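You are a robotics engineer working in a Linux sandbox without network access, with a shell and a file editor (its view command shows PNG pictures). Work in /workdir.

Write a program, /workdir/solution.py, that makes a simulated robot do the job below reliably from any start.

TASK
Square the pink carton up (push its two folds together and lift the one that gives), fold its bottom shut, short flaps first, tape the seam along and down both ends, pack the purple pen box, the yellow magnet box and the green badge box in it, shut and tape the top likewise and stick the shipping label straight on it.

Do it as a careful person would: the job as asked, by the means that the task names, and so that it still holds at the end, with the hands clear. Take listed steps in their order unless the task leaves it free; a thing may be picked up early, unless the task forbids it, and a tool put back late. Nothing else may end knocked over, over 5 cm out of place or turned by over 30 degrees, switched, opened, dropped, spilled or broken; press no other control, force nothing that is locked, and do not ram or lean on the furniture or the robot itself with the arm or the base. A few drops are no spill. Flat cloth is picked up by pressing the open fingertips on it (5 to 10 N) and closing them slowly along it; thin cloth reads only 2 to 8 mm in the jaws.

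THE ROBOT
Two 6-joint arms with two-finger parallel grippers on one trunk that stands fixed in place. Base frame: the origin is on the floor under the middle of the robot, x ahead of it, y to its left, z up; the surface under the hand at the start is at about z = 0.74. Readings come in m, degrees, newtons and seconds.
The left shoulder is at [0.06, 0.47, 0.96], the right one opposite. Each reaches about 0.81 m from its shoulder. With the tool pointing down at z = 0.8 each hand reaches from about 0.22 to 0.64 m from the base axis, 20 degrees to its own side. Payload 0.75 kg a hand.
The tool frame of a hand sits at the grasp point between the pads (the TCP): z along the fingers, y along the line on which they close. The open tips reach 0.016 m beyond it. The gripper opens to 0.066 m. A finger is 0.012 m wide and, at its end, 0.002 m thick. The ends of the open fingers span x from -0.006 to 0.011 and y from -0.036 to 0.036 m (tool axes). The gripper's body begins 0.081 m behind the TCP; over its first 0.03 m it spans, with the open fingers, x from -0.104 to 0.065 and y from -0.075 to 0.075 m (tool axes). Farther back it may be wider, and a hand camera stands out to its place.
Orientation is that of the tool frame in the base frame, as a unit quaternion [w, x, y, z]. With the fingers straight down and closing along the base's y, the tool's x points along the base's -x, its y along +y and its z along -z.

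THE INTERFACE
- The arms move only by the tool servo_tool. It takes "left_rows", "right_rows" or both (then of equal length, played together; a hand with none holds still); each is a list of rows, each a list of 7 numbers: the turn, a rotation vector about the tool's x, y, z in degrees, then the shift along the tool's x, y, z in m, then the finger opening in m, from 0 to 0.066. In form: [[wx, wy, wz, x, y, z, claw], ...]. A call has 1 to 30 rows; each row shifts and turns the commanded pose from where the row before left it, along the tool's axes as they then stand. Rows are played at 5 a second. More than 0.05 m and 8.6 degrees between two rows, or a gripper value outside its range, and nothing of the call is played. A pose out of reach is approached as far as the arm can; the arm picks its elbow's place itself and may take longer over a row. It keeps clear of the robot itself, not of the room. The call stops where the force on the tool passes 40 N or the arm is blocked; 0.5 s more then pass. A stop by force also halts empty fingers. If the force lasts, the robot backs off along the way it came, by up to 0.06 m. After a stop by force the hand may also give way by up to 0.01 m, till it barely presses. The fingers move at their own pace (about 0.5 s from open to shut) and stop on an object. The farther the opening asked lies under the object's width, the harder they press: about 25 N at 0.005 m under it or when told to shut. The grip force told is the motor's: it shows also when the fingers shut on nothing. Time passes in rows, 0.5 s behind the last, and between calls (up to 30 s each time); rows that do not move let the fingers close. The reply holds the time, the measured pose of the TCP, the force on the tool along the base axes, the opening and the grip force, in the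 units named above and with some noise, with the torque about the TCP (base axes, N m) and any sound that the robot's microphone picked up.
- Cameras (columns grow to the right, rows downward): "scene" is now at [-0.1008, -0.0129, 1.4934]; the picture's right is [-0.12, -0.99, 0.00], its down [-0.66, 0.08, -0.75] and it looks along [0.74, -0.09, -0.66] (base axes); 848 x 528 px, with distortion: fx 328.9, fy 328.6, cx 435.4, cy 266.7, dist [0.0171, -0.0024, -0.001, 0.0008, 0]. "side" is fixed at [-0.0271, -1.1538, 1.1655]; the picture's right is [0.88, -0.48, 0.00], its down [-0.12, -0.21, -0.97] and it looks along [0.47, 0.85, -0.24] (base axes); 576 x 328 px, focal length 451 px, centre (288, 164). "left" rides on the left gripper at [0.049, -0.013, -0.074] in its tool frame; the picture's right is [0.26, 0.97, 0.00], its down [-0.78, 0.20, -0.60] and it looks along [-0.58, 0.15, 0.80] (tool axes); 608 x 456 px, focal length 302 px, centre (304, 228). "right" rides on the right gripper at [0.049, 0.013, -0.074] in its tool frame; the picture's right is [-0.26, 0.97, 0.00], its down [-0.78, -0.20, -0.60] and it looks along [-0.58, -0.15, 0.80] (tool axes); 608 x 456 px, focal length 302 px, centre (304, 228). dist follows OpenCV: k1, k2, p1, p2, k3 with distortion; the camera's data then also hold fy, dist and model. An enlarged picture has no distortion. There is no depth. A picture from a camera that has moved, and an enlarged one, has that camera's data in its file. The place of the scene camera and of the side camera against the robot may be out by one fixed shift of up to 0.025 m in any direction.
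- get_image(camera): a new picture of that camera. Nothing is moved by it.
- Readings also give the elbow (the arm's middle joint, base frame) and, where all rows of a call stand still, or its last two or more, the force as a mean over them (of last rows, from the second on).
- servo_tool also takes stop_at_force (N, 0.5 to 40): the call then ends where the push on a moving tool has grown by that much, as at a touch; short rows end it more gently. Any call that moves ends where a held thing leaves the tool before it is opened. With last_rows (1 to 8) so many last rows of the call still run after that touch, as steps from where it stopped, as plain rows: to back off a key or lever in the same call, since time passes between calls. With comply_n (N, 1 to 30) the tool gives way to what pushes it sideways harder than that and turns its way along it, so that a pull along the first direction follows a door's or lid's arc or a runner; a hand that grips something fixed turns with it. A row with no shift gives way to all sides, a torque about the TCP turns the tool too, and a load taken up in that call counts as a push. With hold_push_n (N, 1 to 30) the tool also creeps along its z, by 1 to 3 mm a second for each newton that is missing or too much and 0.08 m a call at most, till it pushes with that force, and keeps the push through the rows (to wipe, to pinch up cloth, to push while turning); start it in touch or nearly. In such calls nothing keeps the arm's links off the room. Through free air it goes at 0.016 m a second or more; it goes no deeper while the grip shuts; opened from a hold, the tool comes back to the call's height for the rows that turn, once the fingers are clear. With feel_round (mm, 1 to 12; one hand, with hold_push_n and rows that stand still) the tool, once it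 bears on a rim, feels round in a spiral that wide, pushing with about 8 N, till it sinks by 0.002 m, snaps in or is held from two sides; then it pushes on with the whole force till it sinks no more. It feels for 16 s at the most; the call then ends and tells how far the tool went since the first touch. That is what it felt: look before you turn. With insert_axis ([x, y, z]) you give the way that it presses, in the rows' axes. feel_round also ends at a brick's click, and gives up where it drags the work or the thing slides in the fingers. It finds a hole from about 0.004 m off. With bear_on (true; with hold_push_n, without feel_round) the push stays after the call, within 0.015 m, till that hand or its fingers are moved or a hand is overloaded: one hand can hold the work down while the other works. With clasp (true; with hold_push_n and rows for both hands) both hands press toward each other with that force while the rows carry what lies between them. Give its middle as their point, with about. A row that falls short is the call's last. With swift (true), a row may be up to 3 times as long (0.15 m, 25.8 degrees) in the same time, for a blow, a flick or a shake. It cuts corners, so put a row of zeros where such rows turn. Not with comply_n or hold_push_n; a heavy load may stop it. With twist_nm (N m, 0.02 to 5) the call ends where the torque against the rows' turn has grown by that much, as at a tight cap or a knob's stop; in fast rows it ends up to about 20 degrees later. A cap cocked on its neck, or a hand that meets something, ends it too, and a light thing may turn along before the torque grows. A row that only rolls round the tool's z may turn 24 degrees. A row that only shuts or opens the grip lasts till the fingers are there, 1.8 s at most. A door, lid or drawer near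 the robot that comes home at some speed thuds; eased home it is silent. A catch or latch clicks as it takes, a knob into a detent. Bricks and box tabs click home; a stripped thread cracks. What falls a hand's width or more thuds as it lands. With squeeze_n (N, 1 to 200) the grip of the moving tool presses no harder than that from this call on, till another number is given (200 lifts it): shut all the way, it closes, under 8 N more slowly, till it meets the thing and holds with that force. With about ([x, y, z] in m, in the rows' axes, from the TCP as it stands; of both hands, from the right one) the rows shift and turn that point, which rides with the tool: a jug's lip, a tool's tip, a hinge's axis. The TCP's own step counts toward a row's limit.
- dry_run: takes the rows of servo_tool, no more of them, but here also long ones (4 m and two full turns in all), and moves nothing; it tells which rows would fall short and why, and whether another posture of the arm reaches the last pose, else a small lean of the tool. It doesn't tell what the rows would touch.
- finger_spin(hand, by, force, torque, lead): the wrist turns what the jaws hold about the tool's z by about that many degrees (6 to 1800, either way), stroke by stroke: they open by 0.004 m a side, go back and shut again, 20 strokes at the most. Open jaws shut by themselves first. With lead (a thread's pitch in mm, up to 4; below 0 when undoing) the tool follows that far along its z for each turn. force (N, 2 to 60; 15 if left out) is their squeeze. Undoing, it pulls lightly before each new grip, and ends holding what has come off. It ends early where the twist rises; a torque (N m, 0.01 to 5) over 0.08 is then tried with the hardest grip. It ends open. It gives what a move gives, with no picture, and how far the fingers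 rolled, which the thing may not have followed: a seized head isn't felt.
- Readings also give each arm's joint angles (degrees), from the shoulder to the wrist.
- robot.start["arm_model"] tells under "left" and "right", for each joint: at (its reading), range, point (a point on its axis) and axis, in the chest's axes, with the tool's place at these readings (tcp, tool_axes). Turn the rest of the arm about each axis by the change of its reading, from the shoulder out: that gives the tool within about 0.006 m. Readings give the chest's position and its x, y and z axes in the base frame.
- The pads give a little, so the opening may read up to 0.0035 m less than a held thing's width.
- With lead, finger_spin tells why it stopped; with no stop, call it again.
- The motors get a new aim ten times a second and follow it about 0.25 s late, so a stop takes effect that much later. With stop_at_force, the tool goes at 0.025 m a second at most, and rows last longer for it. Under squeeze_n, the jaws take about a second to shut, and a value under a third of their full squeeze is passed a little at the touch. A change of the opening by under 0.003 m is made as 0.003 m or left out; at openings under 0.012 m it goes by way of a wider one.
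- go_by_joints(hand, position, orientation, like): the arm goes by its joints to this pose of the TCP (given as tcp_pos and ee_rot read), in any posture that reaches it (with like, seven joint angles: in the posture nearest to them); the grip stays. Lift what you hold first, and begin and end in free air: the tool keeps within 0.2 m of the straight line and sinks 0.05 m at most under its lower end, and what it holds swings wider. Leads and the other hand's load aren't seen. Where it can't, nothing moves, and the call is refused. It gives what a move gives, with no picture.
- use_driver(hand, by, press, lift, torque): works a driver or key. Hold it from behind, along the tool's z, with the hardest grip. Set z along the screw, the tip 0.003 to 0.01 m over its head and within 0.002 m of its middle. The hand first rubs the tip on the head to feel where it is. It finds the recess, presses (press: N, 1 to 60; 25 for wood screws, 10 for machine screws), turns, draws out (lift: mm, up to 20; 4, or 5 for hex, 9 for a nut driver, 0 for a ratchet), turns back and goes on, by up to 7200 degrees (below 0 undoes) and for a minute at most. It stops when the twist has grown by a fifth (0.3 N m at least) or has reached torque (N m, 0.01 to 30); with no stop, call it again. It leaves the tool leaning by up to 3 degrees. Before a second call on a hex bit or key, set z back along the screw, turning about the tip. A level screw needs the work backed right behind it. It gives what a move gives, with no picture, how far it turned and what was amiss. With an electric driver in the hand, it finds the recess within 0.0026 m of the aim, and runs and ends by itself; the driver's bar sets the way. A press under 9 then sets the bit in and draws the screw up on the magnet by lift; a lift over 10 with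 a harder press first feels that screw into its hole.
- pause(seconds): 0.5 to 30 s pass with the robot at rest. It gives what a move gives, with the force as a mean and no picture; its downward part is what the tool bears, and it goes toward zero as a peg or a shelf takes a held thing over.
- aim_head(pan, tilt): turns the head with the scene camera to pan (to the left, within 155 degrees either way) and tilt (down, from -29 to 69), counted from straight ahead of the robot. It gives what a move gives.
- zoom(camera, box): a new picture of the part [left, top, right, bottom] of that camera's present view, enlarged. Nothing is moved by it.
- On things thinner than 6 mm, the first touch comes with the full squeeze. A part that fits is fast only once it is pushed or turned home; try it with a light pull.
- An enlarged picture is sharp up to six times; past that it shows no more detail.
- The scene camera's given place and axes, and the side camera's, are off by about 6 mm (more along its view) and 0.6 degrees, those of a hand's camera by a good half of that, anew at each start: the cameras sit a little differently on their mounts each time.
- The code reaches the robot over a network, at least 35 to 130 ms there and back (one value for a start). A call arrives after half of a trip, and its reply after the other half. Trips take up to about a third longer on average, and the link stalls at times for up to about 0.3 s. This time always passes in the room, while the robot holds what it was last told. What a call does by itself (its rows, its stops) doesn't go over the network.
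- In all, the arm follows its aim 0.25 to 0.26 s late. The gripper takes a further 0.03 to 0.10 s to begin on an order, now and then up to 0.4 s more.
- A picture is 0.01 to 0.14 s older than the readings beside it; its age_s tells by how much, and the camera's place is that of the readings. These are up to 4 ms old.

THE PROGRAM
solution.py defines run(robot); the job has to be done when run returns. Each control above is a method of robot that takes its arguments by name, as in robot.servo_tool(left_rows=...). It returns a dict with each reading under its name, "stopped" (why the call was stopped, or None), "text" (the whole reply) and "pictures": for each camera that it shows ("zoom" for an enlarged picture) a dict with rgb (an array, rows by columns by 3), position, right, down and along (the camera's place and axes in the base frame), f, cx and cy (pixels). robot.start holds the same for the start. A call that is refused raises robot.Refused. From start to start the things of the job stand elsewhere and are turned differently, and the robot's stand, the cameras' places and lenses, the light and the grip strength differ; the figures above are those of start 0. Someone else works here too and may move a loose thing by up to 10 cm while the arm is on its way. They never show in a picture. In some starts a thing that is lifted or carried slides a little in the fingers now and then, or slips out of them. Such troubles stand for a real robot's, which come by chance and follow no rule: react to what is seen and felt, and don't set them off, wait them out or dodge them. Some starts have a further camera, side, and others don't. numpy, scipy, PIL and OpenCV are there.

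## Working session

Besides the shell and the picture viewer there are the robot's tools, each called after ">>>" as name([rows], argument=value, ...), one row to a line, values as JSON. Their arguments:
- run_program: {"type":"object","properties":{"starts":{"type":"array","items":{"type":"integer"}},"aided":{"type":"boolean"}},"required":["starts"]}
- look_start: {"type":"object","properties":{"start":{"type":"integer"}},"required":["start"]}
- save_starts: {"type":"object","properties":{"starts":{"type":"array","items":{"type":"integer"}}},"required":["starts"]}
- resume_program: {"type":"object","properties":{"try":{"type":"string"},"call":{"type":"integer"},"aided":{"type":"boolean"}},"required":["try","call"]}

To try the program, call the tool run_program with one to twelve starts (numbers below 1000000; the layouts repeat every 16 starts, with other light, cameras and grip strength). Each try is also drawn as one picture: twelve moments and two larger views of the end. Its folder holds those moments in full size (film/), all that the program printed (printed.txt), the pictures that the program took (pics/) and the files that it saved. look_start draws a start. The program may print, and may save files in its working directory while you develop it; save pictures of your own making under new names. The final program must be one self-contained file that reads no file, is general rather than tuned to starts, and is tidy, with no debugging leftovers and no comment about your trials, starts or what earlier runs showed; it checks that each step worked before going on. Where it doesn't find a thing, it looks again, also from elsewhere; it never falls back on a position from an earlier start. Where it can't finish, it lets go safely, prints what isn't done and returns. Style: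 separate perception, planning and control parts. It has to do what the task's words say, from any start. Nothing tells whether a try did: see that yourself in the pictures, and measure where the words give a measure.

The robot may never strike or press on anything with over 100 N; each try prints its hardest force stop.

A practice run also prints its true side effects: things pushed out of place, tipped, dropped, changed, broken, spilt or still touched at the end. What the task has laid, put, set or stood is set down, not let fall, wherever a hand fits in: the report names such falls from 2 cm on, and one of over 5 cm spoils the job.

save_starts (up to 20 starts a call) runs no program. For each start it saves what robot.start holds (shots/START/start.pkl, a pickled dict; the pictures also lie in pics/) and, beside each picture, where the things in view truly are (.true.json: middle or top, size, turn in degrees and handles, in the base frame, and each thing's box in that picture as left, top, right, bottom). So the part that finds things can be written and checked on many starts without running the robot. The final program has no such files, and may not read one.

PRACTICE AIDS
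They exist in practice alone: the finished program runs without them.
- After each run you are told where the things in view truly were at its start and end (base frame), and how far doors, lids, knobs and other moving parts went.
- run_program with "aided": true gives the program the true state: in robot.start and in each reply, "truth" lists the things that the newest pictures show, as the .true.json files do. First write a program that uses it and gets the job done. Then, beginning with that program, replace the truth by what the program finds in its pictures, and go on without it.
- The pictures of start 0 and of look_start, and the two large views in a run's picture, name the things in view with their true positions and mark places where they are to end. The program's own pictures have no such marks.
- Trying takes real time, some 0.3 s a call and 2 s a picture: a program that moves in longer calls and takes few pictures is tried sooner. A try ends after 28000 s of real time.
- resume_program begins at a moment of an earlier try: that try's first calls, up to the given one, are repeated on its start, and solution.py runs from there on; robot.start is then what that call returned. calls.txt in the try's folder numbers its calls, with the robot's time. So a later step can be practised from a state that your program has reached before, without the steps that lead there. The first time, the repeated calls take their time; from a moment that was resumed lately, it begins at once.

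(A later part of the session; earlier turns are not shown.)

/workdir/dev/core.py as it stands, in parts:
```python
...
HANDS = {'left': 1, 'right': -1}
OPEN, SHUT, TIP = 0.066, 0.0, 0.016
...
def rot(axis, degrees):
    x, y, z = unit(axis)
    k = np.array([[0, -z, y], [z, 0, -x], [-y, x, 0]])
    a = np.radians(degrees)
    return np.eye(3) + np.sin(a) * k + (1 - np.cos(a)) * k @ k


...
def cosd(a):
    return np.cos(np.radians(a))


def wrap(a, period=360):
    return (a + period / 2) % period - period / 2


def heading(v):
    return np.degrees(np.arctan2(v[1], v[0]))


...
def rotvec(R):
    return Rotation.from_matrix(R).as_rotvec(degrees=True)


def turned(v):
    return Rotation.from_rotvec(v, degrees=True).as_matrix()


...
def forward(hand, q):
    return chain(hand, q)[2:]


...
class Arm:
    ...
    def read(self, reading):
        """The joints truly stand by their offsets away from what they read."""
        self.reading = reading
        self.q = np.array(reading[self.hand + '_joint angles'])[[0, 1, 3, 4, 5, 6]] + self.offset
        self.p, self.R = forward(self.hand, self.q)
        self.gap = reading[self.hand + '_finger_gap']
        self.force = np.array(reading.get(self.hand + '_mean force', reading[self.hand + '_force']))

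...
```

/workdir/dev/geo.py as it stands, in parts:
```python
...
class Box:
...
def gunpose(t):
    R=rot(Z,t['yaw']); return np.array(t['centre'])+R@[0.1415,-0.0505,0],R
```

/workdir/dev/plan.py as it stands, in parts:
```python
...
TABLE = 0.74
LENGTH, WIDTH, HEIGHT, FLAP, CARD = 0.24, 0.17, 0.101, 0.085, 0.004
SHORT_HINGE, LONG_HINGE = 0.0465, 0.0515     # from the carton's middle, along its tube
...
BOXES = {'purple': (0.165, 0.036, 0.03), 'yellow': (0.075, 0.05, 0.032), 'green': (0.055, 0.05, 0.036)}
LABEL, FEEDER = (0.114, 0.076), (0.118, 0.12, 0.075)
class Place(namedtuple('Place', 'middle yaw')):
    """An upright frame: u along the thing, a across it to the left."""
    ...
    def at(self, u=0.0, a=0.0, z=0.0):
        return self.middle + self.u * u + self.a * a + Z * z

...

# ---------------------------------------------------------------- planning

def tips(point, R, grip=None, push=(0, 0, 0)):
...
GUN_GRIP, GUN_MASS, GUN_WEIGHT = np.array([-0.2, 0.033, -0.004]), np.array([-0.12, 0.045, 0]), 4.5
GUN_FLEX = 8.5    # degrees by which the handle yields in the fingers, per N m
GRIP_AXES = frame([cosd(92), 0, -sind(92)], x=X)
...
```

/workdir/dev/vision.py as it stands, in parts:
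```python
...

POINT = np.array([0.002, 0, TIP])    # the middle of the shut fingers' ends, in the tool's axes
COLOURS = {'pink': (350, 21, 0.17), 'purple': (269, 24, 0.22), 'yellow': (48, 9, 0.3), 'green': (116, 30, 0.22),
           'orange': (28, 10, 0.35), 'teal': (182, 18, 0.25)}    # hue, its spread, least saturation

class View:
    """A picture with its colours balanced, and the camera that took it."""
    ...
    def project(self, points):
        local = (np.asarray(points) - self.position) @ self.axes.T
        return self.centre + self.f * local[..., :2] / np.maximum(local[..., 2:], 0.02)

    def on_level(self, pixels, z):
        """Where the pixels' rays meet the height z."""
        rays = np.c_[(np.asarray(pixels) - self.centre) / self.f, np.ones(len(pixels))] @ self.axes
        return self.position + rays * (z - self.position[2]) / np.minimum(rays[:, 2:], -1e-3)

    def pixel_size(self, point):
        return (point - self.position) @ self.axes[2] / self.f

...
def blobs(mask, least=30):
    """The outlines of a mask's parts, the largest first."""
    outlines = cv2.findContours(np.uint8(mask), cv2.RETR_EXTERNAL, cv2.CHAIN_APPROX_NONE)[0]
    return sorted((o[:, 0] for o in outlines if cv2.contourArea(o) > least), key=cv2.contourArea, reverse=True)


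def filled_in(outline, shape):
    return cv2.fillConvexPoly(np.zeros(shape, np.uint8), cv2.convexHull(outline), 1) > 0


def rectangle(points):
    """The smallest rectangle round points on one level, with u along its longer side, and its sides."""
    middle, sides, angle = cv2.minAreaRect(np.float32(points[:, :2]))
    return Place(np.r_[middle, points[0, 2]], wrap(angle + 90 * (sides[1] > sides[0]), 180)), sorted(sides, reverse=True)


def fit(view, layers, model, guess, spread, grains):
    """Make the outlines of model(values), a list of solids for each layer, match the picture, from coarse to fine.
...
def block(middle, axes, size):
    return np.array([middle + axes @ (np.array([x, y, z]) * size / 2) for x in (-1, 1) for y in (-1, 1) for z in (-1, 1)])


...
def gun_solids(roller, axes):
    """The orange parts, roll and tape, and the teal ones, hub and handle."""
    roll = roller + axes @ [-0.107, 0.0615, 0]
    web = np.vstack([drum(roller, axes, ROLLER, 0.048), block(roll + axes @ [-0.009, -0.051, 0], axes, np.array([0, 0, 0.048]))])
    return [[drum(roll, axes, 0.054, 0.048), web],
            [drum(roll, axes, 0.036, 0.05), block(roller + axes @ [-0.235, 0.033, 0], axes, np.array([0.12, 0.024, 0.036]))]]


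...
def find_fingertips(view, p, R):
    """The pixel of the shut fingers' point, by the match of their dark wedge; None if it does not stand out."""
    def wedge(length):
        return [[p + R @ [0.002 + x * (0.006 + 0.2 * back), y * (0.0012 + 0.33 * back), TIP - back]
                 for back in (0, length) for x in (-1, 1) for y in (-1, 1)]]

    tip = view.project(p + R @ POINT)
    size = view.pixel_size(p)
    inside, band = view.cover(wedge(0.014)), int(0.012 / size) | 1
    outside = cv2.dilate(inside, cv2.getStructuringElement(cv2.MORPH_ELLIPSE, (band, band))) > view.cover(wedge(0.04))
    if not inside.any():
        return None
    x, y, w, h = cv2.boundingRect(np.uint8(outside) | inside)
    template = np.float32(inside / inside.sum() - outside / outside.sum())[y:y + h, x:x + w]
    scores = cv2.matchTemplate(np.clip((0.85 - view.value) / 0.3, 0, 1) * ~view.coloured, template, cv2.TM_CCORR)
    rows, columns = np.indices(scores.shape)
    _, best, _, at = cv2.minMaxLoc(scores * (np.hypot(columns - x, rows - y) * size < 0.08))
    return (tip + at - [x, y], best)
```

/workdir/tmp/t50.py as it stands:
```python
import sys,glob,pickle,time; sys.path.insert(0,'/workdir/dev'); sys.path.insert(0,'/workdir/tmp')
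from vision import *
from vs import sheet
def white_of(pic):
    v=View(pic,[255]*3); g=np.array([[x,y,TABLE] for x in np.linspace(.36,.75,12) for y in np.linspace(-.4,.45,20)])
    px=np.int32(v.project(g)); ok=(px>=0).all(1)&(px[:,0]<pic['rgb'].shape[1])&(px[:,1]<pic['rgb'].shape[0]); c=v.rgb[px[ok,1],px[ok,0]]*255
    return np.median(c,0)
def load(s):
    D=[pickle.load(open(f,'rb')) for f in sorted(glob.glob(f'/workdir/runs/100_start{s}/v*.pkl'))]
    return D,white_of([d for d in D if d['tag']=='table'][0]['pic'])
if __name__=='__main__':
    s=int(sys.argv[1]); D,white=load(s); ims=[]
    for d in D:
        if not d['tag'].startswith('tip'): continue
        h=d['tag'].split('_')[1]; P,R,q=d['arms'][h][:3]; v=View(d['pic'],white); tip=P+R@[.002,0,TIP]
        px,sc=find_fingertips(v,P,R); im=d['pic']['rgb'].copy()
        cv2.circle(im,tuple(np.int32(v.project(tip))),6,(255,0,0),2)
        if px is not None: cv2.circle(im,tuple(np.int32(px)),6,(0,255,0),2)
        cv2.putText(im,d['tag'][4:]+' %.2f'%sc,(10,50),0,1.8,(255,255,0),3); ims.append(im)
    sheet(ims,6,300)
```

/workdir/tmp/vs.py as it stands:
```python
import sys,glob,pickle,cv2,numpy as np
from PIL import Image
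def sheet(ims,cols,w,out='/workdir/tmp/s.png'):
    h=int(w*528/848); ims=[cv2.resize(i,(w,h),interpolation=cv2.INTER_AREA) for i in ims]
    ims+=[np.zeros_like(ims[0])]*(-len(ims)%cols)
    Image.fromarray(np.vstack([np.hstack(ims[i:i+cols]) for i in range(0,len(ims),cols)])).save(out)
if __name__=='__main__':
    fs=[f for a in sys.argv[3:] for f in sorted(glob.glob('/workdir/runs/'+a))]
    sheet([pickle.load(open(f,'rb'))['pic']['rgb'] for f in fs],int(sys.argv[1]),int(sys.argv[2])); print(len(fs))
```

View /workdir/tmp/s.png

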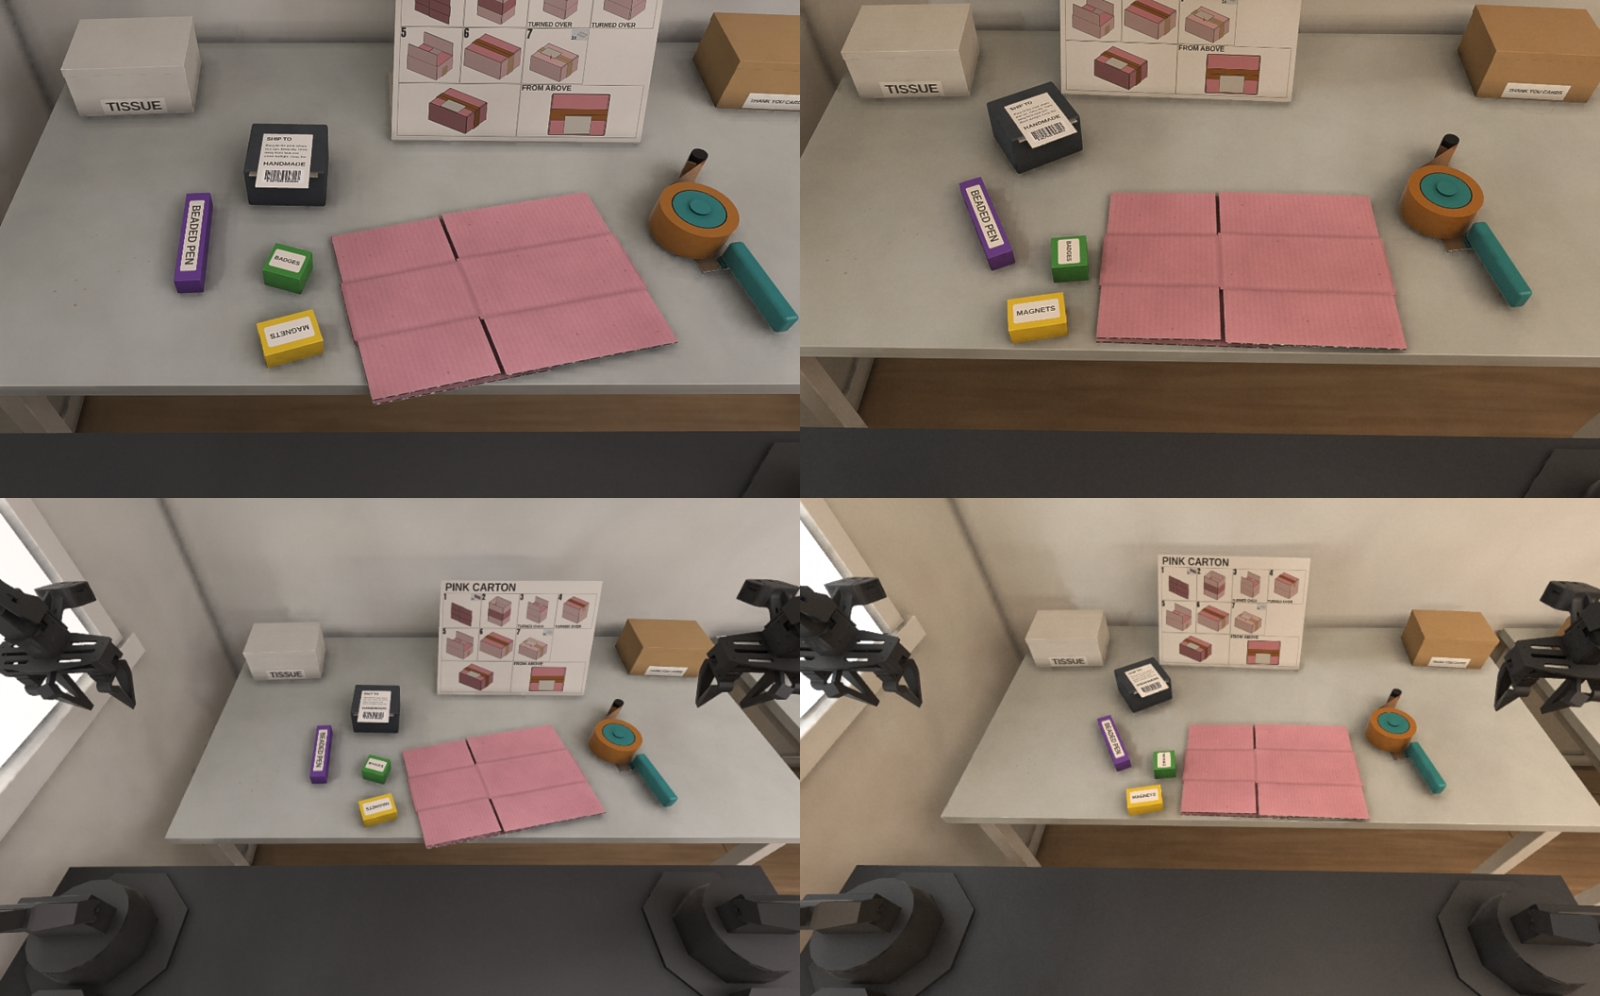

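```bash
cd /workdir; python3 - <<'EOF'
s=open('dev/vision.py').read()
s=s.replace("POINT = np.array([0.002, 0, TIP]) ","POINT = np.array([0.003, 0, TIP]) ").replace("p + R @ [0.002 + x","p + R @ [POINT[0] + x")
s=s.replace("""    return (tip + at - [x, y], best)
""","""    return tip + at - [x, y] if best > 0.68 else None


def calibration(sightings):
    \"\"\"The camera's shift and turn, and each arm's joint offsets, that bring the fingertips onto their pixels.\"\"\"
    spread = np.array([0.015] * 3 + [0.5] * 3 + [1, 0.3, 0.5, 2.5, 2, 0] * 2)

    def split(x):
        camera, *offsets = np.split(x * spread, 3)
        return camera, dict(zip(HANDS, offsets))

    def misses(x):
        camera, offsets = split(x)
        for view, hand, q, pixel in sightings:
            p, R = forward(hand, q + offsets[hand])
            local = turned(camera[3:]) @ view.axes @ (p + R @ POINT - view.position - camera[:3])
            yield local[:2] - (pixel - view.centre) / view.f * local[2]

    while all(sum(hand == sighting[1] for sighting in sightings) >= 5 for hand in HANDS):
        x = least_squares(lambda x: np.r_[np.ravel(list(misses(x))) / 0.001, x], np.zeros(len(spread))).x
        off = np.linalg.norm(list(misses(x)), axis=1)
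        if off.max() < 0.003:
            return split(x)
        sightings = sightings[:off.argmax()] + sightings[off.argmax() + 1:]
    return None


def table_white(picture):
    \"\"\"The table's colour, which stands for grey.\"\"\"
    view = View(picture, 1)
    columns, rows = np.int32(view.project([[x, y, TABLE] for x in np.linspace(0.36, 0.75, 12) for y in np.linspace(-0.4, 0.45, 20)])).T
    return np.median(view.rgb[np.clip(rows, 0, view.rgb.shape[0] - 1), np.clip(columns, 0, view.rgb.shape[1] - 1)], axis=0)


def find_table_edge(view):
    \"\"\"How far ahead the table begins.\"\"\"
    xs = np.arange(0.2, 0.45, 0.002)
    pixels = np.float32(view.project([[[x, y, TABLE] for x in xs] for y in np.linspace(-0.45, 0.4, 40)]))
    grey = cv2.remap(np.float32(view.plain & (view.value > 0.88)), pixels, None, cv2.INTER_NEAREST).mean(0)
    return xs[np.argmax(grey > grey.max() / 2)] if grey.max() > 0.25 else None


def on_table(view, mask, z):
    \"\"\"The mask's parts, largest first, as points on a level; those beyond the work's part of the table are left out.\"\"\"
    for outline in blobs(cv2.morphologyEx(np.uint8(mask), cv2.MORPH_CLOSE, np.ones((3, 3)))):
        points = view.on_level(outline, z)
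        if 0.22 < points[:, 0].mean() < 0.82 and abs(points[:, 1].mean()) < 0.75:
            yield outline, points


def find_box(view, name):
    \"\"\"A box's place and its size as it lies, on its bottom or on a side.\"\"\"
    length, width, height = BOXES[name]
    pixels = [outline for outline, _ in on_table(view, view.masks[name], TABLE + height / 2)]
    if not pixels:
        return None
    near = [p for p in pixels if np.linalg.norm(p.mean(0) - pixels[0].mean(0)) * view.pixel_size(X / 2 + Z * TABLE) < length]
    whole = filled_in(np.vstack(near), view.value.shape)
    first = rectangle(view.on_level(np.vstack(near), TABLE + height / 2))[0]
    layers, results = [(whole, whole | view.plain)], []
    for k, size in enumerate(([length, width, height], [length, height, width], [width, height, length])):
        for turn in (0, 45, 90, 135) if length < 0.1 else (0,):
            (x, y, yaw), misfit = fit(view, layers, lambda v: [[block([v[0], v[1], TABLE + size[2] / 2], rot(Z, v[2]), size)]],
                                      [*first.middle[:2], first.yaw + turn], [0.02, 0.02, 40], (0.003, 0.001))
            results.append((misfit + 0.03 * (k > 0), Box(np.array([x, y, TABLE + size[2] / 2]), wrap(yaw, 180), size)))
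        if min(misfit for misfit, _ in results) < 0.07:
            break
    misfit, box = min(results, key=lambda result: result[0])
    return box if misfit < 0.25 else None


def find_label(view, paper, z):
    \"\"\"The label among the parts of a mask, as it lies level at the height z, with u away from the robot.\"\"\"
    for _, points in on_table(view, paper, z):
        label, sides = rectangle(points)
        if np.abs(np.subtract(sides, LABEL)).max() < 0.012:
            return label
    return None


def find_fed_label(view):
    \"\"\"The label on its dark feeder.\"\"\"
    for outline, _ in on_table(view, cv2.morphologyEx(np.uint8(view.dark), cv2.MORPH_OPEN, np.ones((5, 5))), TABLE + FEEDER[2]):
        paper = cv2.morphologyEx(np.uint8(filled_in(outline, view.value.shape) & (view.value > 0.7)), cv2.MORPH_OPEN, np.ones((3, 3)))
        label = find_label(view, paper, TABLE + FEEDER[2])
        if label is not None:
            return label
    return None


def find_flat_carton(view):
    \"\"\"The middle of the wall that lies on the table at the flat carton's left, with u toward its other fold.\"\"\"
    for _, points in on_table(view, view.masks['pink'], TABLE + 0.007):
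        flat, sides = rectangle(points)
        if abs(sides[0] - LENGTH - WIDTH) < 0.03 and abs(sides[1] - 2 * (FLAP + LONG_HINGE)) < 0.03:
            flat = Place(flat.middle, wrap(flat.yaw + 90, 180) - 90)
            return Place(flat.at(-WIDTH / 2, 0, -0.007), flat.yaw)
    return None


def gun_layers(view):
    others = view.plain | view.masks['pink']
    return [(view.masks[colour], view.masks[colour] | others) for colour in ('orange', 'teal')]


def find_lying_gun(view):
    \"\"\"The roller and the axes of the gun that lies on one of its sides.\"\"\"
    level = TABLE + 0.029
    roll = next((points.mean(0) for _, points in on_table(view, view.masks['orange'], level) if 0.09 < min(rectangle(points)[1]) < 0.15), None)
    handle = next((points.mean(0) for _, points in on_table(view, view.masks['teal'], level) if 0.1 < max(rectangle(points)[1]) < 0.17), None)
    if roll is None or handle is None:
        return None
    results = []
    for side in (0, 180):
        def pose(v):
            axes = rot(Z, v[2]) @ rot(X, side)
            return np.array([v[0], v[1], level]) - axes @ GUN_ROLL, axes
        values, misfit = fit(view, gun_layers(view), lambda v: gun_solids(*pose(v)),
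                             [*roll[:2], heading(roll - handle) - 12 * cosd(side)], [0.02, 0.02, 10], (0.005, 0.0015))
        results.append((misfit, pose(values)))
    misfit, gun = min(results, key=lambda result: result[0])
    print('   gun misfit', [round(r[0], 2) for r in results])
    return gun if misfit < 0.4 else None
""")
s=s.replace("roll = roller + axes @ [-0.107, 0.0615, 0]","roll = roller + axes @ GUN_ROLL")
s=s.replace("np.array([x, y, z]) * size / 2) for","np.multiply([x, y, z], size) / 2) for")
open('dev/vision.py','w').write(s)
s=open('dev/plan.py').read()
s=s.replace("GUN_FLEX = 8.5 ","GUN_ROLL = np.array([-0.107, 0.0615, 0])\nGUN_FLEX = 8.5 ")
s=s.replace('''# ---------------------------------------------------------------- planning
''','''Box = namedtuple('Box', 'middle yaw size')


# ---------------------------------------------------------------- planning
''')
open('dev/plan.py','w').write(s)
EOF
cat > tmp/t54.py <<'EOF'
from t50 import *
np.set_printoptions(precision=1,suppress=True,linewidth=220)
KEEP={'left':[0,2,4,5,6,8,10,12,13],'right':[1,2,3,5,6,8,9,10,12]}
import geo
for s in (20,23,26,28):
    D,_=load(s); T={d['tag']:d for d in D}; white=table_white(T['table']['pic']); S=[]
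    for d in D:
        if not d['tag'].startswith('tip'): continue
        h=d['tag'].split('_')[1]; P,R,q=d['arms'][h][:3]
        if int(d['tag'][-2:]) not in KEEP[h]: continue
        v=View(d['pic'],white); px=find_fingertips(v,P,R)
        if px is not None: S.append((v,h,q,px))
    t=time.time(); cam,off=calibration(S); print(s,len(S),cam[:3]*1000,cam[3:],off['left'],off['right'],'%.1fs'%(time.time()-t))
    pickle.dump((white,cam,off),open(f'/workdir/runs/100_start{s}/cal.pkl','wb'))
    tr={}
    for d in D[:5]: tr.update(d['truth'])
    th=lambda w:[t for n,t in tr.items() if w in n][0]
    for tag in ('table','boxes'):
        v=View(T[tag]['pic'],white,cam)
        for name in BOXES:
            t=time.time(); b=find_box(v,name); print('  ',tag,name,None if b is None else ((b.middle-th(name)['centre'])*1000,round(wrap(b.yaw-th(name)['yaw'],180),1),b.size),'%.1fs'%(time.time()-t))
        l=find_fed_label(v); print('   label',None if l is None else ((l.middle-th('label')['centre'])*1000,round(wrap(l.yaw-th('shipping')['yaw']-90,180),1)))
    print('   edge',find_table_edge(View(T['table']['pic'],white,cam)))
    for tag in ('table','flat'):
        f=find_flat_carton(View(T[tag]['pic'],white,cam)); c=tr['pink carton']; print('   flat',None if f is None else ((f.middle-c['centre'])*1000,round(f.yaw-c['yaw'],1)))
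    for tag in ('table','gunlying'):
        g=find_lying_gun(View(T[tag]['pic'],white,cam)); P,R=geo.gunpose(th('gun')); print('   gun',None if g is None else ((g[0]-P)*1000,rotvec(g[1]@R.T)))
EOF
cd tmp; python3 t54.py
```

```text
20 18 [5.1 5.  5. ] [-0.2 -0.  -0.1] [-1.6  0.  -0.   3.6  1.4 -0. ] [-0.7 -0.1  0.5  1.6 -0.2  0. ] 0.3s
   table purple (array([-4.7, -0.2,  0. ]), np.float64(0.1), [0.165, 0.036, 0.03]) 0.0s
   table yellow (array([-117. , -191.2,    9. ]), np.float64(-18.0), [0.075, 0.032, 0.05]) 0.1s
   table green (array([-3.3,  0. ,  0. ]), np.float64(-0.1), [0.055, 0.05, 0.036]) 0.0s
   label None
   boxes purple (array([-4.9, -0.6,  0. ]), np.float64(0.1), [0.165, 0.036, 0.03]) 0.0s
   boxes yellow (array([-4.8, -0.5,  0. ]), np.float64(-0.4), [0.075, 0.05, 0.032]) 0.1s
   boxes green (array([-3.8, -0.5,  0. ]), np.float64(-0.2), [0.055, 0.05, 0.036]) 0.0s
   label None
   edge 0.2760000000000001
   flat (array([-2.8,  0.3, -2. ]), 0.5)
   flat (array([-2.1, -0. , -2. ]), -0.1)
   gun misfit [np.float32(0.22), np.float32(0.37)]
   gun (array([-0.2,  2.9,  0. ]), array([ 0. ,  0. , -0.2]))
   gun misfit [np.float32(0.18), np.float32(0.35)]
   gun (array([-2.5,  2.4,  0. ]), array([ 0. ,  0. , -0.6]))
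23 18 [16.7 16.1  8.7] [-0.4 -0.1 -0.7] [ 1.8 -0.1 -0.3 -1.7 -2.3 -0. ] [ 0.8  0.  -0.1 -4.1  0.8  0. ] 0.4s
   table purple (array([11. , -6.3,  0. ]), np.float64(-0.5), [0.165, 0.036, 0.03]) 0.0s
   table yellow (array([-123.9,  116.8,    9. ]), np.float64(61.2), [0.075, 0.032, 0.05]) 0.1s
   table green (array([ 7.2, -6.4,  0. ]), np.float64(-1.6), [0.055, 0.05, 0.036]) 0.0s
   label None
   boxes purple (array([10.2, -6.6,  0. ]), np.float64(-0.4), [0.165, 0.036, 0.03]) 0.0s
   boxes yellow (array([ 5.2, -5.4,  0. ]), np.float64(-1.8), [0.075, 0.05, 0.032]) 0.0s
   boxes green (array([ 6.8, -6.8,  0. ]), np.float64(-1.2), [0.055, 0.05, 0.036]) 0.0s
   label None
   edge 0.2840000000000001
   flat (array([ 3.3, -7.3, -2. ]), -0.3)
   flat (array([ 3.3, -7.5, -2. ]), -0.4)
   gun misfit [np.float32(0.19), np.float32(0.35)]
   gun (array([ -2.1, -11. ,   0. ]), array([ 0. ,  0. , -1.4]))
   gun misfit [np.float32(0.18), np.float32(0.33)]
   gun (array([ -4.3, -11.9,   0. ]), array([ 0. ,  0. , -2.4]))
26 17 [-14.9  13.3  11.3] [-0.2 -0.3 -0.2] [ 0.1  0.1 -0.2 -1.1  0.6 -0. ] [ 0.1 -0.1 -0.1  0.6 -1.   0. ] 0.2s
   table purple (array([2.5, 3.7, 0. ]), np.float64(-0.1), [0.165, 0.036, 0.03]) 0.0s
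   table yellow (array([-190.3, -193.8,    9. ]), np.float64(-88.8), [0.075, 0.032, 0.05]) 0.1s
   table green (array([0.9, 3.5, 0. ]), np.float64(0.4), [0.055, 0.05, 0.036]) 0.0s
   label None
   boxes purple (array([1.8, 3.3, 0. ]), np.float64(-0.1), [0.165, 0.036, 0.03]) 0.0s
   boxes yellow (array([1.5, 2.7, 0. ]), np.float64(-0.2), [0.075, 0.05, 0.032]) 0.0s
   boxes green (array([0.7, 3.2, 0. ]), np.float64(0.9), [0.055, 0.05, 0.036]) 0.0s
   label None
   edge 0.2820000000000001
   flat (array([ 4.7,  2.3, -2. ]), 0.6)
   flat (array([ 4.5,  1.8, -2. ]), 1.0)
   gun misfit [np.float32(0.21), np.float32(0.39)]
   gun (array([6.7, 4.3, 0. ]), array([0., 0., 0.]))
   gun misfit [np.float32(0.17), np.float32(0.35)]
   gun (array([5.7, 1.8, 0. ]), array([ 0. ,  0. , -0.9]))
28 18 [  1.5 -13.7  16.5] [-0.3  0.5  0.6] [-1.   0.  -0.3  2.2  0.5  0. ] [-0.8 -0.1  0.7  1.5 -1.6  0. ] 0.3s
   table purple (array([1.4, 0.3, 0. ]), np.float64(-0.2), [0.165, 0.036, 0.03]) 0.0s
   table yellow None 0.1s
   table green (array([ 0.4, -0.1,  0. ]), np.float64(-1.5), [0.055, 0.05, 0.036]) 0.0s
   label None
   boxes purple (array([0.6, 0. , 0. ]), np.float64(-0.2), [0.165, 0.036, 0.03]) 0.0s
   boxes yellow (array([ 0.4, -0.7,  0. ]), np.float64(0.1), [0.075, 0.05, 0.032]) 0.1s
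   boxes green (array([ 0.2, -0.1,  0. ]), np.float64(0.3), [0.055, 0.05, 0.036]) 0.0s
   label None
   edge 0.3300000000000001
   flat (array([ 1.3, -0.4, -2. ]), 0.7)
   flat (array([ 1.2, -0.6, -2. ]), 0.7)
   gun misfit [np.float32(0.2), np.float32(0.43)]
   gun (array([3.5, 1.2, 0. ]), array([ 0. ,  0. , -0.4]))
   gun misfit [np.float32(0.17), np.float32(0.38)]
   gun (array([1.4, 1.7, 0. ]), array([ 0. ,  0. , -0.4]))
```

```bash
cd /workdir; cat > tmp/t55.py <<'EOF'
from t50 import *
import geo
np.set_printoptions(precision=1,suppress=True,linewidth=220)
A=pickle.load(open('/workdir/tmp/sight.pkl','rb'))
def tipof(c,h,q):
    P,R=forward(h,q+np.r_[c[6:11] if h=='left' else c[11:16],0]); return P+R@POINT
def miss(c,S):
    o=[]
    for pos,axes,ray,h,q,_ in S:
        l=turned(c[3:6])@axes@(tipof(c,h,q)-pos-c[:3]); o.append(ray*(1+c[16])*l[2]-l[:2])
    return np.array(o)
for s in (20,23,26,28):
    D,_=load(s); T={d['tag']:d for d in D}; white,cam,off=pickle.load(open(f'/workdir/runs/100_start{s}/cal.pkl','rb')); S=[a for a in A[s] if not(s==26 and a[5]=='l01')]
    tr={}
    for d in D[:5]: tr.update(d['truth'])
    th=lambda w:[t for n,t in tr.items() if w in n][0]
    v=View(T['boxes']['pic'],white,cam); v0=View(T['boxes']['pic'],white)
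    pairs=[(find_box(v,n).middle,np.array(th(n)['centre'])) for n in BOXES]
    pairs.append((find_flat_carton(View(T['flat']['pic'],white,cam)).at(z=.007),np.array(tr['pink carton']['centre'])+Z*.005))
    g=find_lying_gun(View(T['gunlying']['pic'],white,cam)); P,R=geo.gunpose(th('gun')); pairs.append((g[0]+g[1]@[-.17,.04,0],P+R@[-.17,.04,0]))
    rays=[(lambda l:l[:2]/l[2])(v.axes@(a-v.position)) for a,b in pairs]
    def tm(c): return np.array([(lambda l:r*(1+c[16])*l[2]-l[:2])(turned(c[3:6])@v0.axes@(b-v0.position-c[:3])) for r,(a,b) in zip(rays,pairs)])
    for fs in (1e-9,0.01):
        sig=np.array([.015]*3+[.5]*3+[1,.3,.5,2.5,2]*2+[fs])
        c0=least_squares(lambda x:np.r_[miss(x*sig,S).ravel()/.001,x],np.zeros(17)).x*sig
        c1=least_squares(lambda x:np.r_[miss(x*sig,S).ravel()/.001,tm(x*sig).ravel()/.001,x],np.zeros(17)).x*sig
        for c in (c0,c1): print(s,c[:3]*1000,c[3:6],c[6:11],c[11:16],'f %.4f'%c[16],'rms %.2f'%(np.sqrt((miss(c,S)**2).sum(1).mean())*1000),'things',(tm(c)*1000).ravel())
        print('   tips move',*[(tipof(c0,a[3],a[4])-tipof(c1,a[3],a[4]))*1000 for a in S if a[5] in('l00','l02','r01','r07')])
EOF
cd tmp; python3 t55.py | grep -v misfit
```

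```text
20 [4.7 6.3 3.5] [-0.3 -0.1 -0. ] [-1.7  0.   0.   3.6  1.4] [-0.6 -0.1  0.4  1.6 -0.3] f 0.0000 rms 0.80 things [-0.4  3.6 -0.2  3.9 -0.1  2.8 -0.4  1.3 -4.1  1.1]
20 [3.4 7.  5.1] [-0.5 -0.2 -0.1] [-1.7 -0.1 -0.2  3.6  1.5] [-0.8 -0.4  0.4  1.6 -0.3] f 0.0000 rms 0.88 things [ 0.2  0.6  0.2  1.7  0.6  0.2  0.7 -0.7 -1.5 -0.3]
   tips move [-1.2  0.4 -1.8] [-0.7  0.9 -2.8] [-0.5  1.6 -1.5] [-1.2  1.3 -1.7]
20 [10.3  5.7 -2.3] [-0.3 -0.  -0. ] [-1.7  0.   0.   3.6  1.4] [-0.6 -0.1  0.4  1.6 -0.3] f 0.0109 rms 0.72 things [-1.   3.7 -0.3  4.  -0.3  2.9 -0.2  1.5 -3.3  1.3]
20 [10.2  6.1 -2.4] [-0.5 -0.1 -0.1] [-1.7 -0.1 -0.2  3.6  1.5] [-0.8 -0.3  0.4  1.5 -0.3] f 0.0128 rms 0.80 things [-0.4  0.6  0.2  1.7  0.4  0.3  0.8 -0.7 -1.  -0.3]
   tips move [-1.3  0.4 -1.8] [-0.7  0.9 -2.8] [-0.6  1.5 -1.5] [-1.2  1.1 -1.7]
23 [16.3 15.1  8.8] [-0.4 -0.  -0.7] [ 1.8 -0.  -0.3 -1.8 -2.4] [ 0.7  0.1 -0.1 -4.   0.8] f 0.0000 rms 0.77 things [ 8.  -7.5  5.5 -4.   6.9 -4.7  7.2 -2.4  5.9  3.2]
23 [17.8 18.   8.1] [-0.2  0.2 -0.2] [ 1.3  0.2  0.4 -1.8 -2.5] [ 1.6  0.4 -0.7 -4.1  0.7] f 0.0000 rms 1.46 things [ 2.6 -2.   1.1 -0.8  1.2 -0.7  2.  -0.7 -1.5  1.7]
   tips move [ 2.9 -4.4  3.7] [-1.4 -5.8  6.1] [-2.6 -5.8  0.3] [ 1.1 -6.7  0.5]
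23 [14.1 15.4 11.2] [-0.4 -0.  -0.7] [ 1.8 -0.  -0.3 -1.8 -2.4] [ 0.8  0.  -0.1 -4.   0.8] f -0.0044 rms 0.76 things [ 8.2 -7.5  5.6 -4.   7.  -4.7  7.1 -2.4  5.5  3.1]
23 [20.8 17.5  4.7] [-0.2  0.2 -0.2] [ 1.3  0.2  0.4 -1.8 -2.5] [ 1.6  0.5 -0.7 -4.1  0.7] f 0.0058 rms 1.46 things [ 2.3 -2.   1.1 -0.8  1.1 -0.8  2.  -0.6 -1.3  1.8]
   tips move [ 2.8 -4.4  3.7] [-1.4 -5.8  6.1] [-2.7 -5.5  0.5] [ 0.8 -6.5  0.8]
26 [-15.4  13.2  11.2] [-0.2 -0.2 -0.2] [ 0.1  0.1 -0.2 -1.2  0.6] [ 0.2 -0.1 -0.1  0.6 -1.1] f 0.0000 rms 0.64 things [-3.2 -1.7 -2.7 -1.5 -3.2 -0.8 -2.3 -3.7 -6.7 -4.7]
26 [-15.3  14.5  13. ] [-0.  -0.5 -0.5] [ 0.5  0.1 -0.3 -1.1  0.6] [-0.3 -0.   0.4  0.6 -1.1] f 0.0000 rms 0.88 things [-0.5 -0.2 -0.2  0.3 -0.5  0.2  1.  -1.  -1.6 -0.3]
   tips move [ 0.4  2.3 -0.2] [ 2.5  2.5 -0.4] [3.1 3.  2.4] [0.2 4.2 2.9]
26 [-10.4  12.6   6.1] [-0.2 -0.2 -0.2] [ 0.1  0.1 -0.2 -1.2  0.6] [ 0.1 -0.1 -0.1  0.5 -1.1] f 0.0095 rms 0.59 things [-3.6 -1.6 -2.9 -1.3 -3.7 -0.7 -2.1 -3.6 -6.  -4.6]
26 [-10.2  13.7   7.2] [-0.  -0.5 -0.5] [ 0.5  0.1 -0.3 -1.1  0.6] [-0.3  0.   0.4  0.6 -1.1] f 0.0096 rms 0.83 things [-0.7 -0.2 -0.3  0.3 -0.9  0.3  1.1 -1.  -1.2 -0.3]
   tips move [ 0.4  2.4 -0.2] [ 2.5  2.6 -0.5] [3.  2.9 2.4] [0.2 4.  2.9]
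28 [  1.2 -12.7  16. ] [-0.4  0.5  0.7] [-1.1  0.  -0.2  2.2  0.5] [-0.7 -0.2  0.6  1.5 -1.6] f 0.0000 rms 0.69 things [-0.1 -0.3  0.6 -0.2 -0.2 -0.1  0.2 -1.1 -3.6 -1.8]
28 [  0.9 -11.7  17.7] [-0.3  0.4  0.6] [-1.   0.  -0.2  2.1  0.6] [-0.8 -0.2  0.8  1.5 -1.7] f 0.0000 rms 0.76 things [ 0.4 -0.1  0.7  0.2  0.3  0.3  0.9 -0.4 -1.7 -0.4]
   tips move [ 0.1  0.3 -0.1] [ 0.5  0.3 -0.2] [1.  0.9 0.6] [-0.1  1.3  0.8]
28 [  7.2 -13.    9.7] [-0.3  0.5  0.7] [-1.1  0.  -0.2  2.1  0.5] [-0.7 -0.1  0.6  1.4 -1.7] f 0.0115 rms 0.60 things [-0.9 -0.3  0.3 -0.1 -0.5  0.   0.3 -1.  -2.7 -1.7]
28 [  9.  -12.5   8.8] [-0.2  0.4  0.6] [-1.   0.1 -0.2  2.1  0.6] [-0.8 -0.1  0.7  1.4 -1.7] f 0.0148 rms 0.63 things [-0.4 -0.1  0.6  0.3  0.   0.4  1.  -0.3 -1.  -0.4]
   tips move [ 0.   0.4 -0.1] [ 0.4  0.5 -0.1] [0.8 0.9 0.7] [-0.1  1.1  0.9]
```

```bash
cd /workdir; cat > tmp/t56.py <<'EOF'
from t50 import *
np.set_printoptions(precision=2,suppress=True,linewidth=220)
ims=[]
for s in (20,23,26,28):
    D,_=load(s); T={d['tag']:d for d in D}; white,cam,off=pickle.load(open(f'/workdir/runs/100_start{s}/cal.pkl','rb'))
    print(s,[ (forward(h,D[9]['arms'][h][2])[0]-D[9]['arms'][h][0])*1000 for h in HANDS])
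    v=View(T['table']['pic'],white,cam); hsv=cv2.cvtColor(v.rgb,cv2.COLOR_RGB2HSV)
    tr={}
    for d in D[:5]: tr.update(d['truth'])
    th=lambda w:[t for n,t in tr.items() if w in n][0]
    def at(P): u,w=np.int32(v.project(P)); return hsv[w,u]
    y=th('yellow'); print('  floor',at([.24,0.1,.74]),'yellow',at(np.array(y['centre'])+rot(Z,y['yaw'])@[.033,0,.016]),'label',at(np.array(th('shipping')['centre'])+[.04,0,0]))
    im=np.uint8(np.clip(v.rgb*150,0,255)); im[v.masks['yellow']]=(255,255,0); im[v.dark]=(0,0,255); im[v.masks['orange']]=(255,100,0); im[v.masks['teal']]=(0,255,255); im[v.masks['pink']]=(255,0,255); ims.append(im)
sheet(ims,2,800)
EOF
cd tmp; python3 t56.py
```

```text
20 [array([ 0.27,  0.1 , -0.26]), array([0.34, 0.11, 0.05])]
  floor [40.9   0.35  0.42] yellow [55.69  0.64  1.33] label [164.86   0.08   1.17]
23 [array([-0.04,  0.19,  0.12]), array([ 0.33, -0.25, -0.47])]
  floor [38.47  0.37  0.45] yellow [53.24  0.72  1.42] label [166.53   0.07   1.28]
26 [array([-0.23, -0.21, -0.56]), array([0.08, 0.18, 0.29])]
  floor [43.62  0.38  0.44] yellow [57.9   0.57  1.32] label [158.83   0.1    1.5 ]
28 [array([0.24, 0.22, 0.24]), array([0.06, 0.39, 0.62])]
  floor [39.82  0.33  0.47] yellow [56.52  0.64  1.28] label [185.63   0.11   1.41]
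```

View /workdir/tmp/s.png

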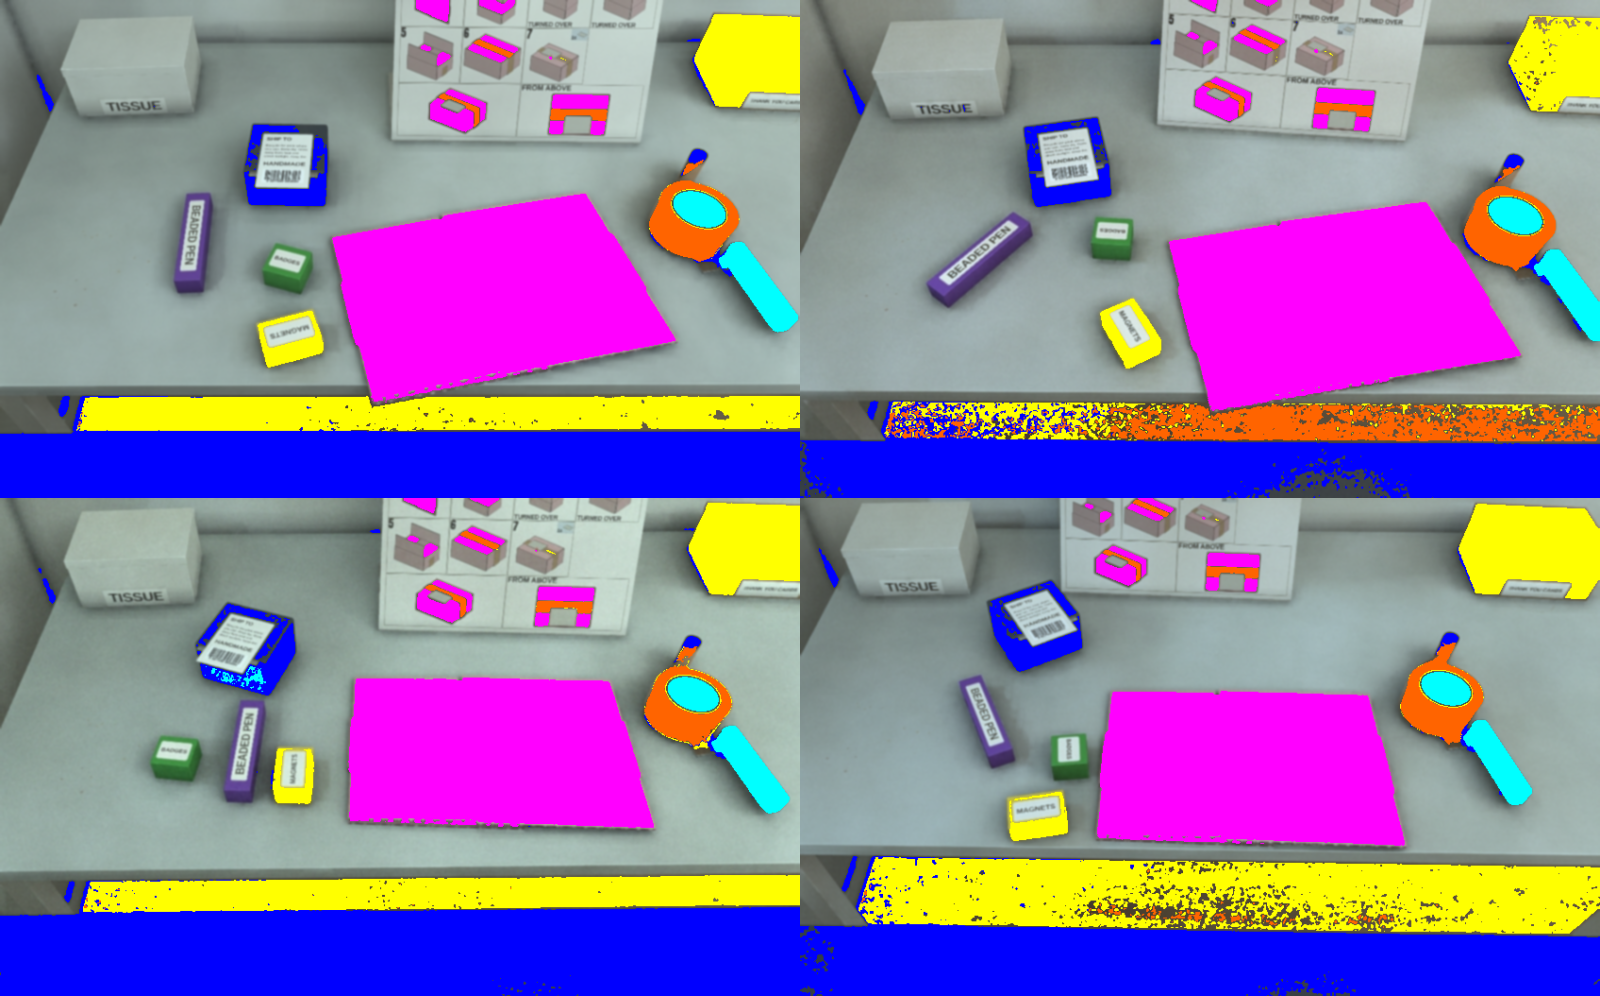

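```bash
cd /workdir; python3 - <<'EOF'
s=open('dev/vision.py').read()
old=s[s.index("    return np.median(view.rgb[np.clip(rows"):s.index("def find_table_edge")]
s=s.replace(old,"""    samples = view.rgb[np.clip(rows, 0, view.rgb.shape[0] - 1), np.clip(columns, 0, view.rgb.shape[1] - 1)]
    tints = samples / samples.mean(1, keepdims=True)
    alike = np.abs(tints[:, None] - tints).max(2) < 0.04
    return np.median(samples[alike[alike.sum(1).argmax()]], axis=0)


""")
s=s.replace("np.uint8(view.dark), cv2.MORPH_OPEN, np.ones((5, 5))), TABLE + FEEDER[2])","np.uint8((view.value < 0.62) & ~view.coloured), cv2.MORPH_OPEN, np.ones((5, 5))), TABLE + FEEDER[2])")
open('dev/vision.py','w').write(s)
EOF
cat > tmp/t57.py <<'EOF'
from t50 import *
np.set_printoptions(precision=2,suppress=True,linewidth=220)
import geo
for r in sorted(glob.glob('/workdir/runs/099_*')+glob.glob('/workdir/runs/100_*')):
    D=[pickle.load(open(f,'rb')) for f in sorted(glob.glob(r+'/v*.pkl'))[:5]]; T={d['tag']:d for d in D}; cam=pickle.load(open(r+'/cal.pkl','rb'))[1]; white=table_white(T['table']['pic'])
    v=View(T['table']['pic'],white,cam); hsv=cv2.cvtColor(v.rgb,cv2.COLOR_RGB2HSV)
    tr={}
    for d in D: tr.update(d['truth'])
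    th=lambda w:[t for n,t in tr.items() if w in n][0]
    def at(P): u,w=np.int32(v.project(P)); return '%3.0f %.2f %.2f |'%tuple(np.median(hsv[w-1:w+2,u-1:u+2].reshape(-1,3),0))
    bx=lambda n:at(np.array(th(n)['centre'])+rot(Z,th(n)['yaw'])@[BOXES[n][0]/2-.004,0,BOXES[n][2]/2])
    P,R=geo.gunpose(th('gun'))
    print(r[-7:],np.round(white),'floor',at([.24,0.1,.74]),'y',bx('yellow'),'g',bx('green'),'p',bx('purple'),'pink',at(tr['pink carton']['centre']),'or',at(P+R@[-.107,.106,.024]),'te',at(P+R@[-.22,.033,.018]))
EOF
cd tmp; python3 t57.py
```

```text
_start1 [167. 155. 141.] floor  30 0.39 0.47 | y  46 0.38 1.06 | g 105 0.16 1.17 | p 272 0.16 0.77 | pink 348 0.30 1.24 | or  30 0.66 1.03 | te 177 0.20 0.96 |
start13 [183. 176. 156.] floor  30 0.39 0.48 | y  48 0.54 1.34 | g 116 0.14 1.23 | p 269 0.53 0.90 | pink 348 0.31 1.19 | or  30 0.69 1.02 | te 165 0.05 1.07 |
start14 [123. 126. 119.] floor  29 0.40 0.46 | y  34 0.18 1.57 | g  71 0.06 1.28 | p 268 0.56 1.02 | pink 346 0.33 1.28 | or  25 0.70 0.72 | te 183 0.53 0.60 |
_start3 [108. 106.  99.] floor  30 0.43 0.44 | y  31 0.09 1.54 | g  19 0.05 1.46 | p 268 0.56 0.63 | pink 348 0.33 1.24 | or  29 0.71 1.02 | te 185 0.59 0.79 |
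start20 [139. 134. 125.] floor  29 0.40 0.44 | y  47 0.73 1.39 | g 106 0.14 1.21 | p 268 0.56 0.95 | pink 344 0.32 1.22 | or  29 0.69 1.03 | te 186 0.56 0.84 |
start23 [132. 128. 113.] floor  29 0.41 0.46 | y  47 0.74 1.44 | g 155 0.07 0.69 | p 275 0.23 1.15 | pink 345 0.32 1.26 | or  28 0.69 0.87 | te 183 0.55 0.78 |
start26 [117. 117. 112.] floor  31 0.43 0.46 | y  46 0.60 1.38 | g 117 0.49 0.81 | p 269 0.54 0.91 | pink 348 0.32 1.25 | or  29 0.70 1.07 | te 183 0.57 0.85 |
start28 [153. 140. 123.] floor  29 0.41 0.49 | y  48 0.74 1.34 | g 111 0.28 1.00 | p 267 0.54 0.94 | pink 348 0.32 1.16 | or  30 0.73 0.99 | te 181 0.55 0.75 |
```

```bash
cd /workdir; sed -i "s/'orange': (28, 10, 0.35), 'teal': (182, 18, 0.25)/'orange': (28, 10, 0.5), 'teal': (183, 16, 0.33)/" dev/vision.py; cd tmp; python3 t54.py | sed 's/np.float..//g; s/array//g' | grep -v "purple\|green"
```

```text
20 18 [4.8 5.4 4.9] [-0.2 -0.1 -0.1] [-1.5  0.   0.   3.6  1.4  0. ] [-0.8 -0.   0.5  1.6 -0.3  0. ] 0.3s
   table yellow (([-4.2, -0.4,  0. ]), (0.7), [0.075, 0.05, 0.032]) 0.1s
   label None
   boxes yellow (([-4.5, -0.8,  0. ]), (0.7), [0.075, 0.05, 0.032]) 0.1s
   label None
   edge 0.2760000000000001
   flat (([-3.1, -0.4, -2. ]), 0.1)
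   flat (([-3.1, -0.7, -2. ]), -0.0)
   gun misfit [(0.26), (0.38)]
   gun (([-1.6,  0.8,  0. ]), ([ 0. ,  0. , -0.8]))
   gun misfit [(0.19), (0.35)]
   gun (([-3.3,  0.4,  0. ]), ([ 0. ,  0. , -1.3]))
23 17 [17.  16.4  9.8] [-0.3 -0.1 -0.8] [ 1.9 -0.1 -0.4 -1.7 -2.2 -0. ] [ 0.6  0.1 -0.  -4.   0.7  0. ] 0.3s
   table yellow (([ 4.7, -5.5,  0. ]), (-1.1), [0.075, 0.05, 0.032]) 0.1s
   label None
   boxes yellow (([ 5.2, -5.4,  0. ]), (-1.3), [0.075, 0.05, 0.032]) 0.1s
   label None
   edge 0.2860000000000001
   flat (([ 2.8, -8.3, -2. ]), -0.3)
   flat (([ 2.8, -8.4, -2. ]), -0.5)
   gun misfit [(0.22), (0.35)]
   gun (([ -4.5, -11.3,   0. ]), ([ 0. ,  0. , -1.8]))
   gun misfit [(0.18), (0.34)]
   gun (([ -5.8, -12.8,   0. ]), ([ 0. ,  0. , -2.7]))
26 17 [-15.3  14.2  11.5] [-0.1 -0.4 -0.2] [ 0.2  0.1 -0.1 -1.1  0.5 -0. ] [-0.  -0.   0.1  0.6 -1.1  0. ] 0.2s
   table yellow (([0.5, 2.5, 0. ]), (-1.1), [0.075, 0.05, 0.032]) 0.0s
   label None
   boxes yellow (([0.2, 2.1, 0. ]), (-0.4), [0.075, 0.05, 0.032]) 0.1s
   label None
   edge 0.2800000000000001
   flat (([ 3.4,  1.2, -2. ]), 0.7)
   flat (([ 3.1,  1. , -2. ]), 0.5)
   gun misfit [(0.25), (0.39)]
   gun (([5.6, 2. , 0. ]), ([ 0. ,  0. , -0.3]))
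   gun misfit [(0.19), (0.35)]
   gun (([4. , 0.8, 0. ]), ([ 0.,  0., -1.]))
28 18 [  2.  -12.8  17.2] [-0.2  0.4  0.6] [-1.   0.1 -0.2  2.2  0.4 -0. ] [-0.9 -0.1  0.8  1.5 -1.6  0. ] 0.2s
   table yellow (([0.1, 0.3, 0. ]), (-2.2), [0.075, 0.05, 0.032]) 0.0s
   label None
   boxes yellow (([-0.1,  0.1,  0. ]), (-0.7), [0.075, 0.05, 0.032]) 0.0s
   label None
   edge 0.3300000000000001
   flat (([ 0.3, -0.5, -2. ]), 0.7)
   flat (([-0. , -1.1, -2. ]), 0.7)
   gun misfit [(0.24), (0.39)]
   gun (([1. , 0.2, 0. ]), ([ 0. ,  0. , -0.8]))
   gun misfit [(0.19), (0.34)]
   gun (([-0.7, -0.1,  0. ]), ([ 0.,  0., -1.]))
```

```bash
cd /workdir; for r in runs/089_start2 runs/094* runs/097* runs/098* runs/091_start12; do echo $r $(ls $r/v*.pkl | sed 's/.*v[0-9]*_//; s/.pkl//' | sort | uniq -c | awk '{printf "%s:%s ",$2,$1}'); done; python3 tmp/vs.py 4 450 '089_start2/v*carton.pkl' '089_start2/v*tube.pkl' '089_start2/v*gun.pkl'
```

```text
runs/089_start2 106:1 92:1 all:1 carton:18 clasp:2 down:2 end:1 flat:2 free:1 gun:2 hand_green:2 hand_purple:2 hand_yellow:2 in:3 in_green:1 in_purple:1 in_yellow:1 label:2 low:2 over:4 short:2 straddle:2 tube:1 wedge:2
runs/094_start5 carton:1 down:1 pinch:1 stood:1 swing:5 tube:1
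runs/097_start0 1:1 2:1 3:1 4:1 5:1 6:1 carton:1
runs/098_start14 sq:4
runs/091_start12 (-0.03,:1 (-0.09,:1 (-0.11,:1 (-0.122,:1 (-0.134,:1 (-0.136,:1 (-0.136,:1 (-0.136,:1 (-0.136,:1 (-0.136,:1 (-0.137,:1 (-0.146,:1 (-0.18,:1 (0.04,:1 (0.097,:1 (0.136,:5 (0.162,:4 (0.162,:5 106:1 92:1 all:1 carton:17 clasp:2 down:2 flat:2 free:1 gun:2 hand_green:2 hand_purple:4 hand_yellow:2 in:3 in_green:1 in_purple:1 in_yellow:1 low:2 over:4 short:2 straddle:2 trouble:1 tube:1 wedge:2
21
```

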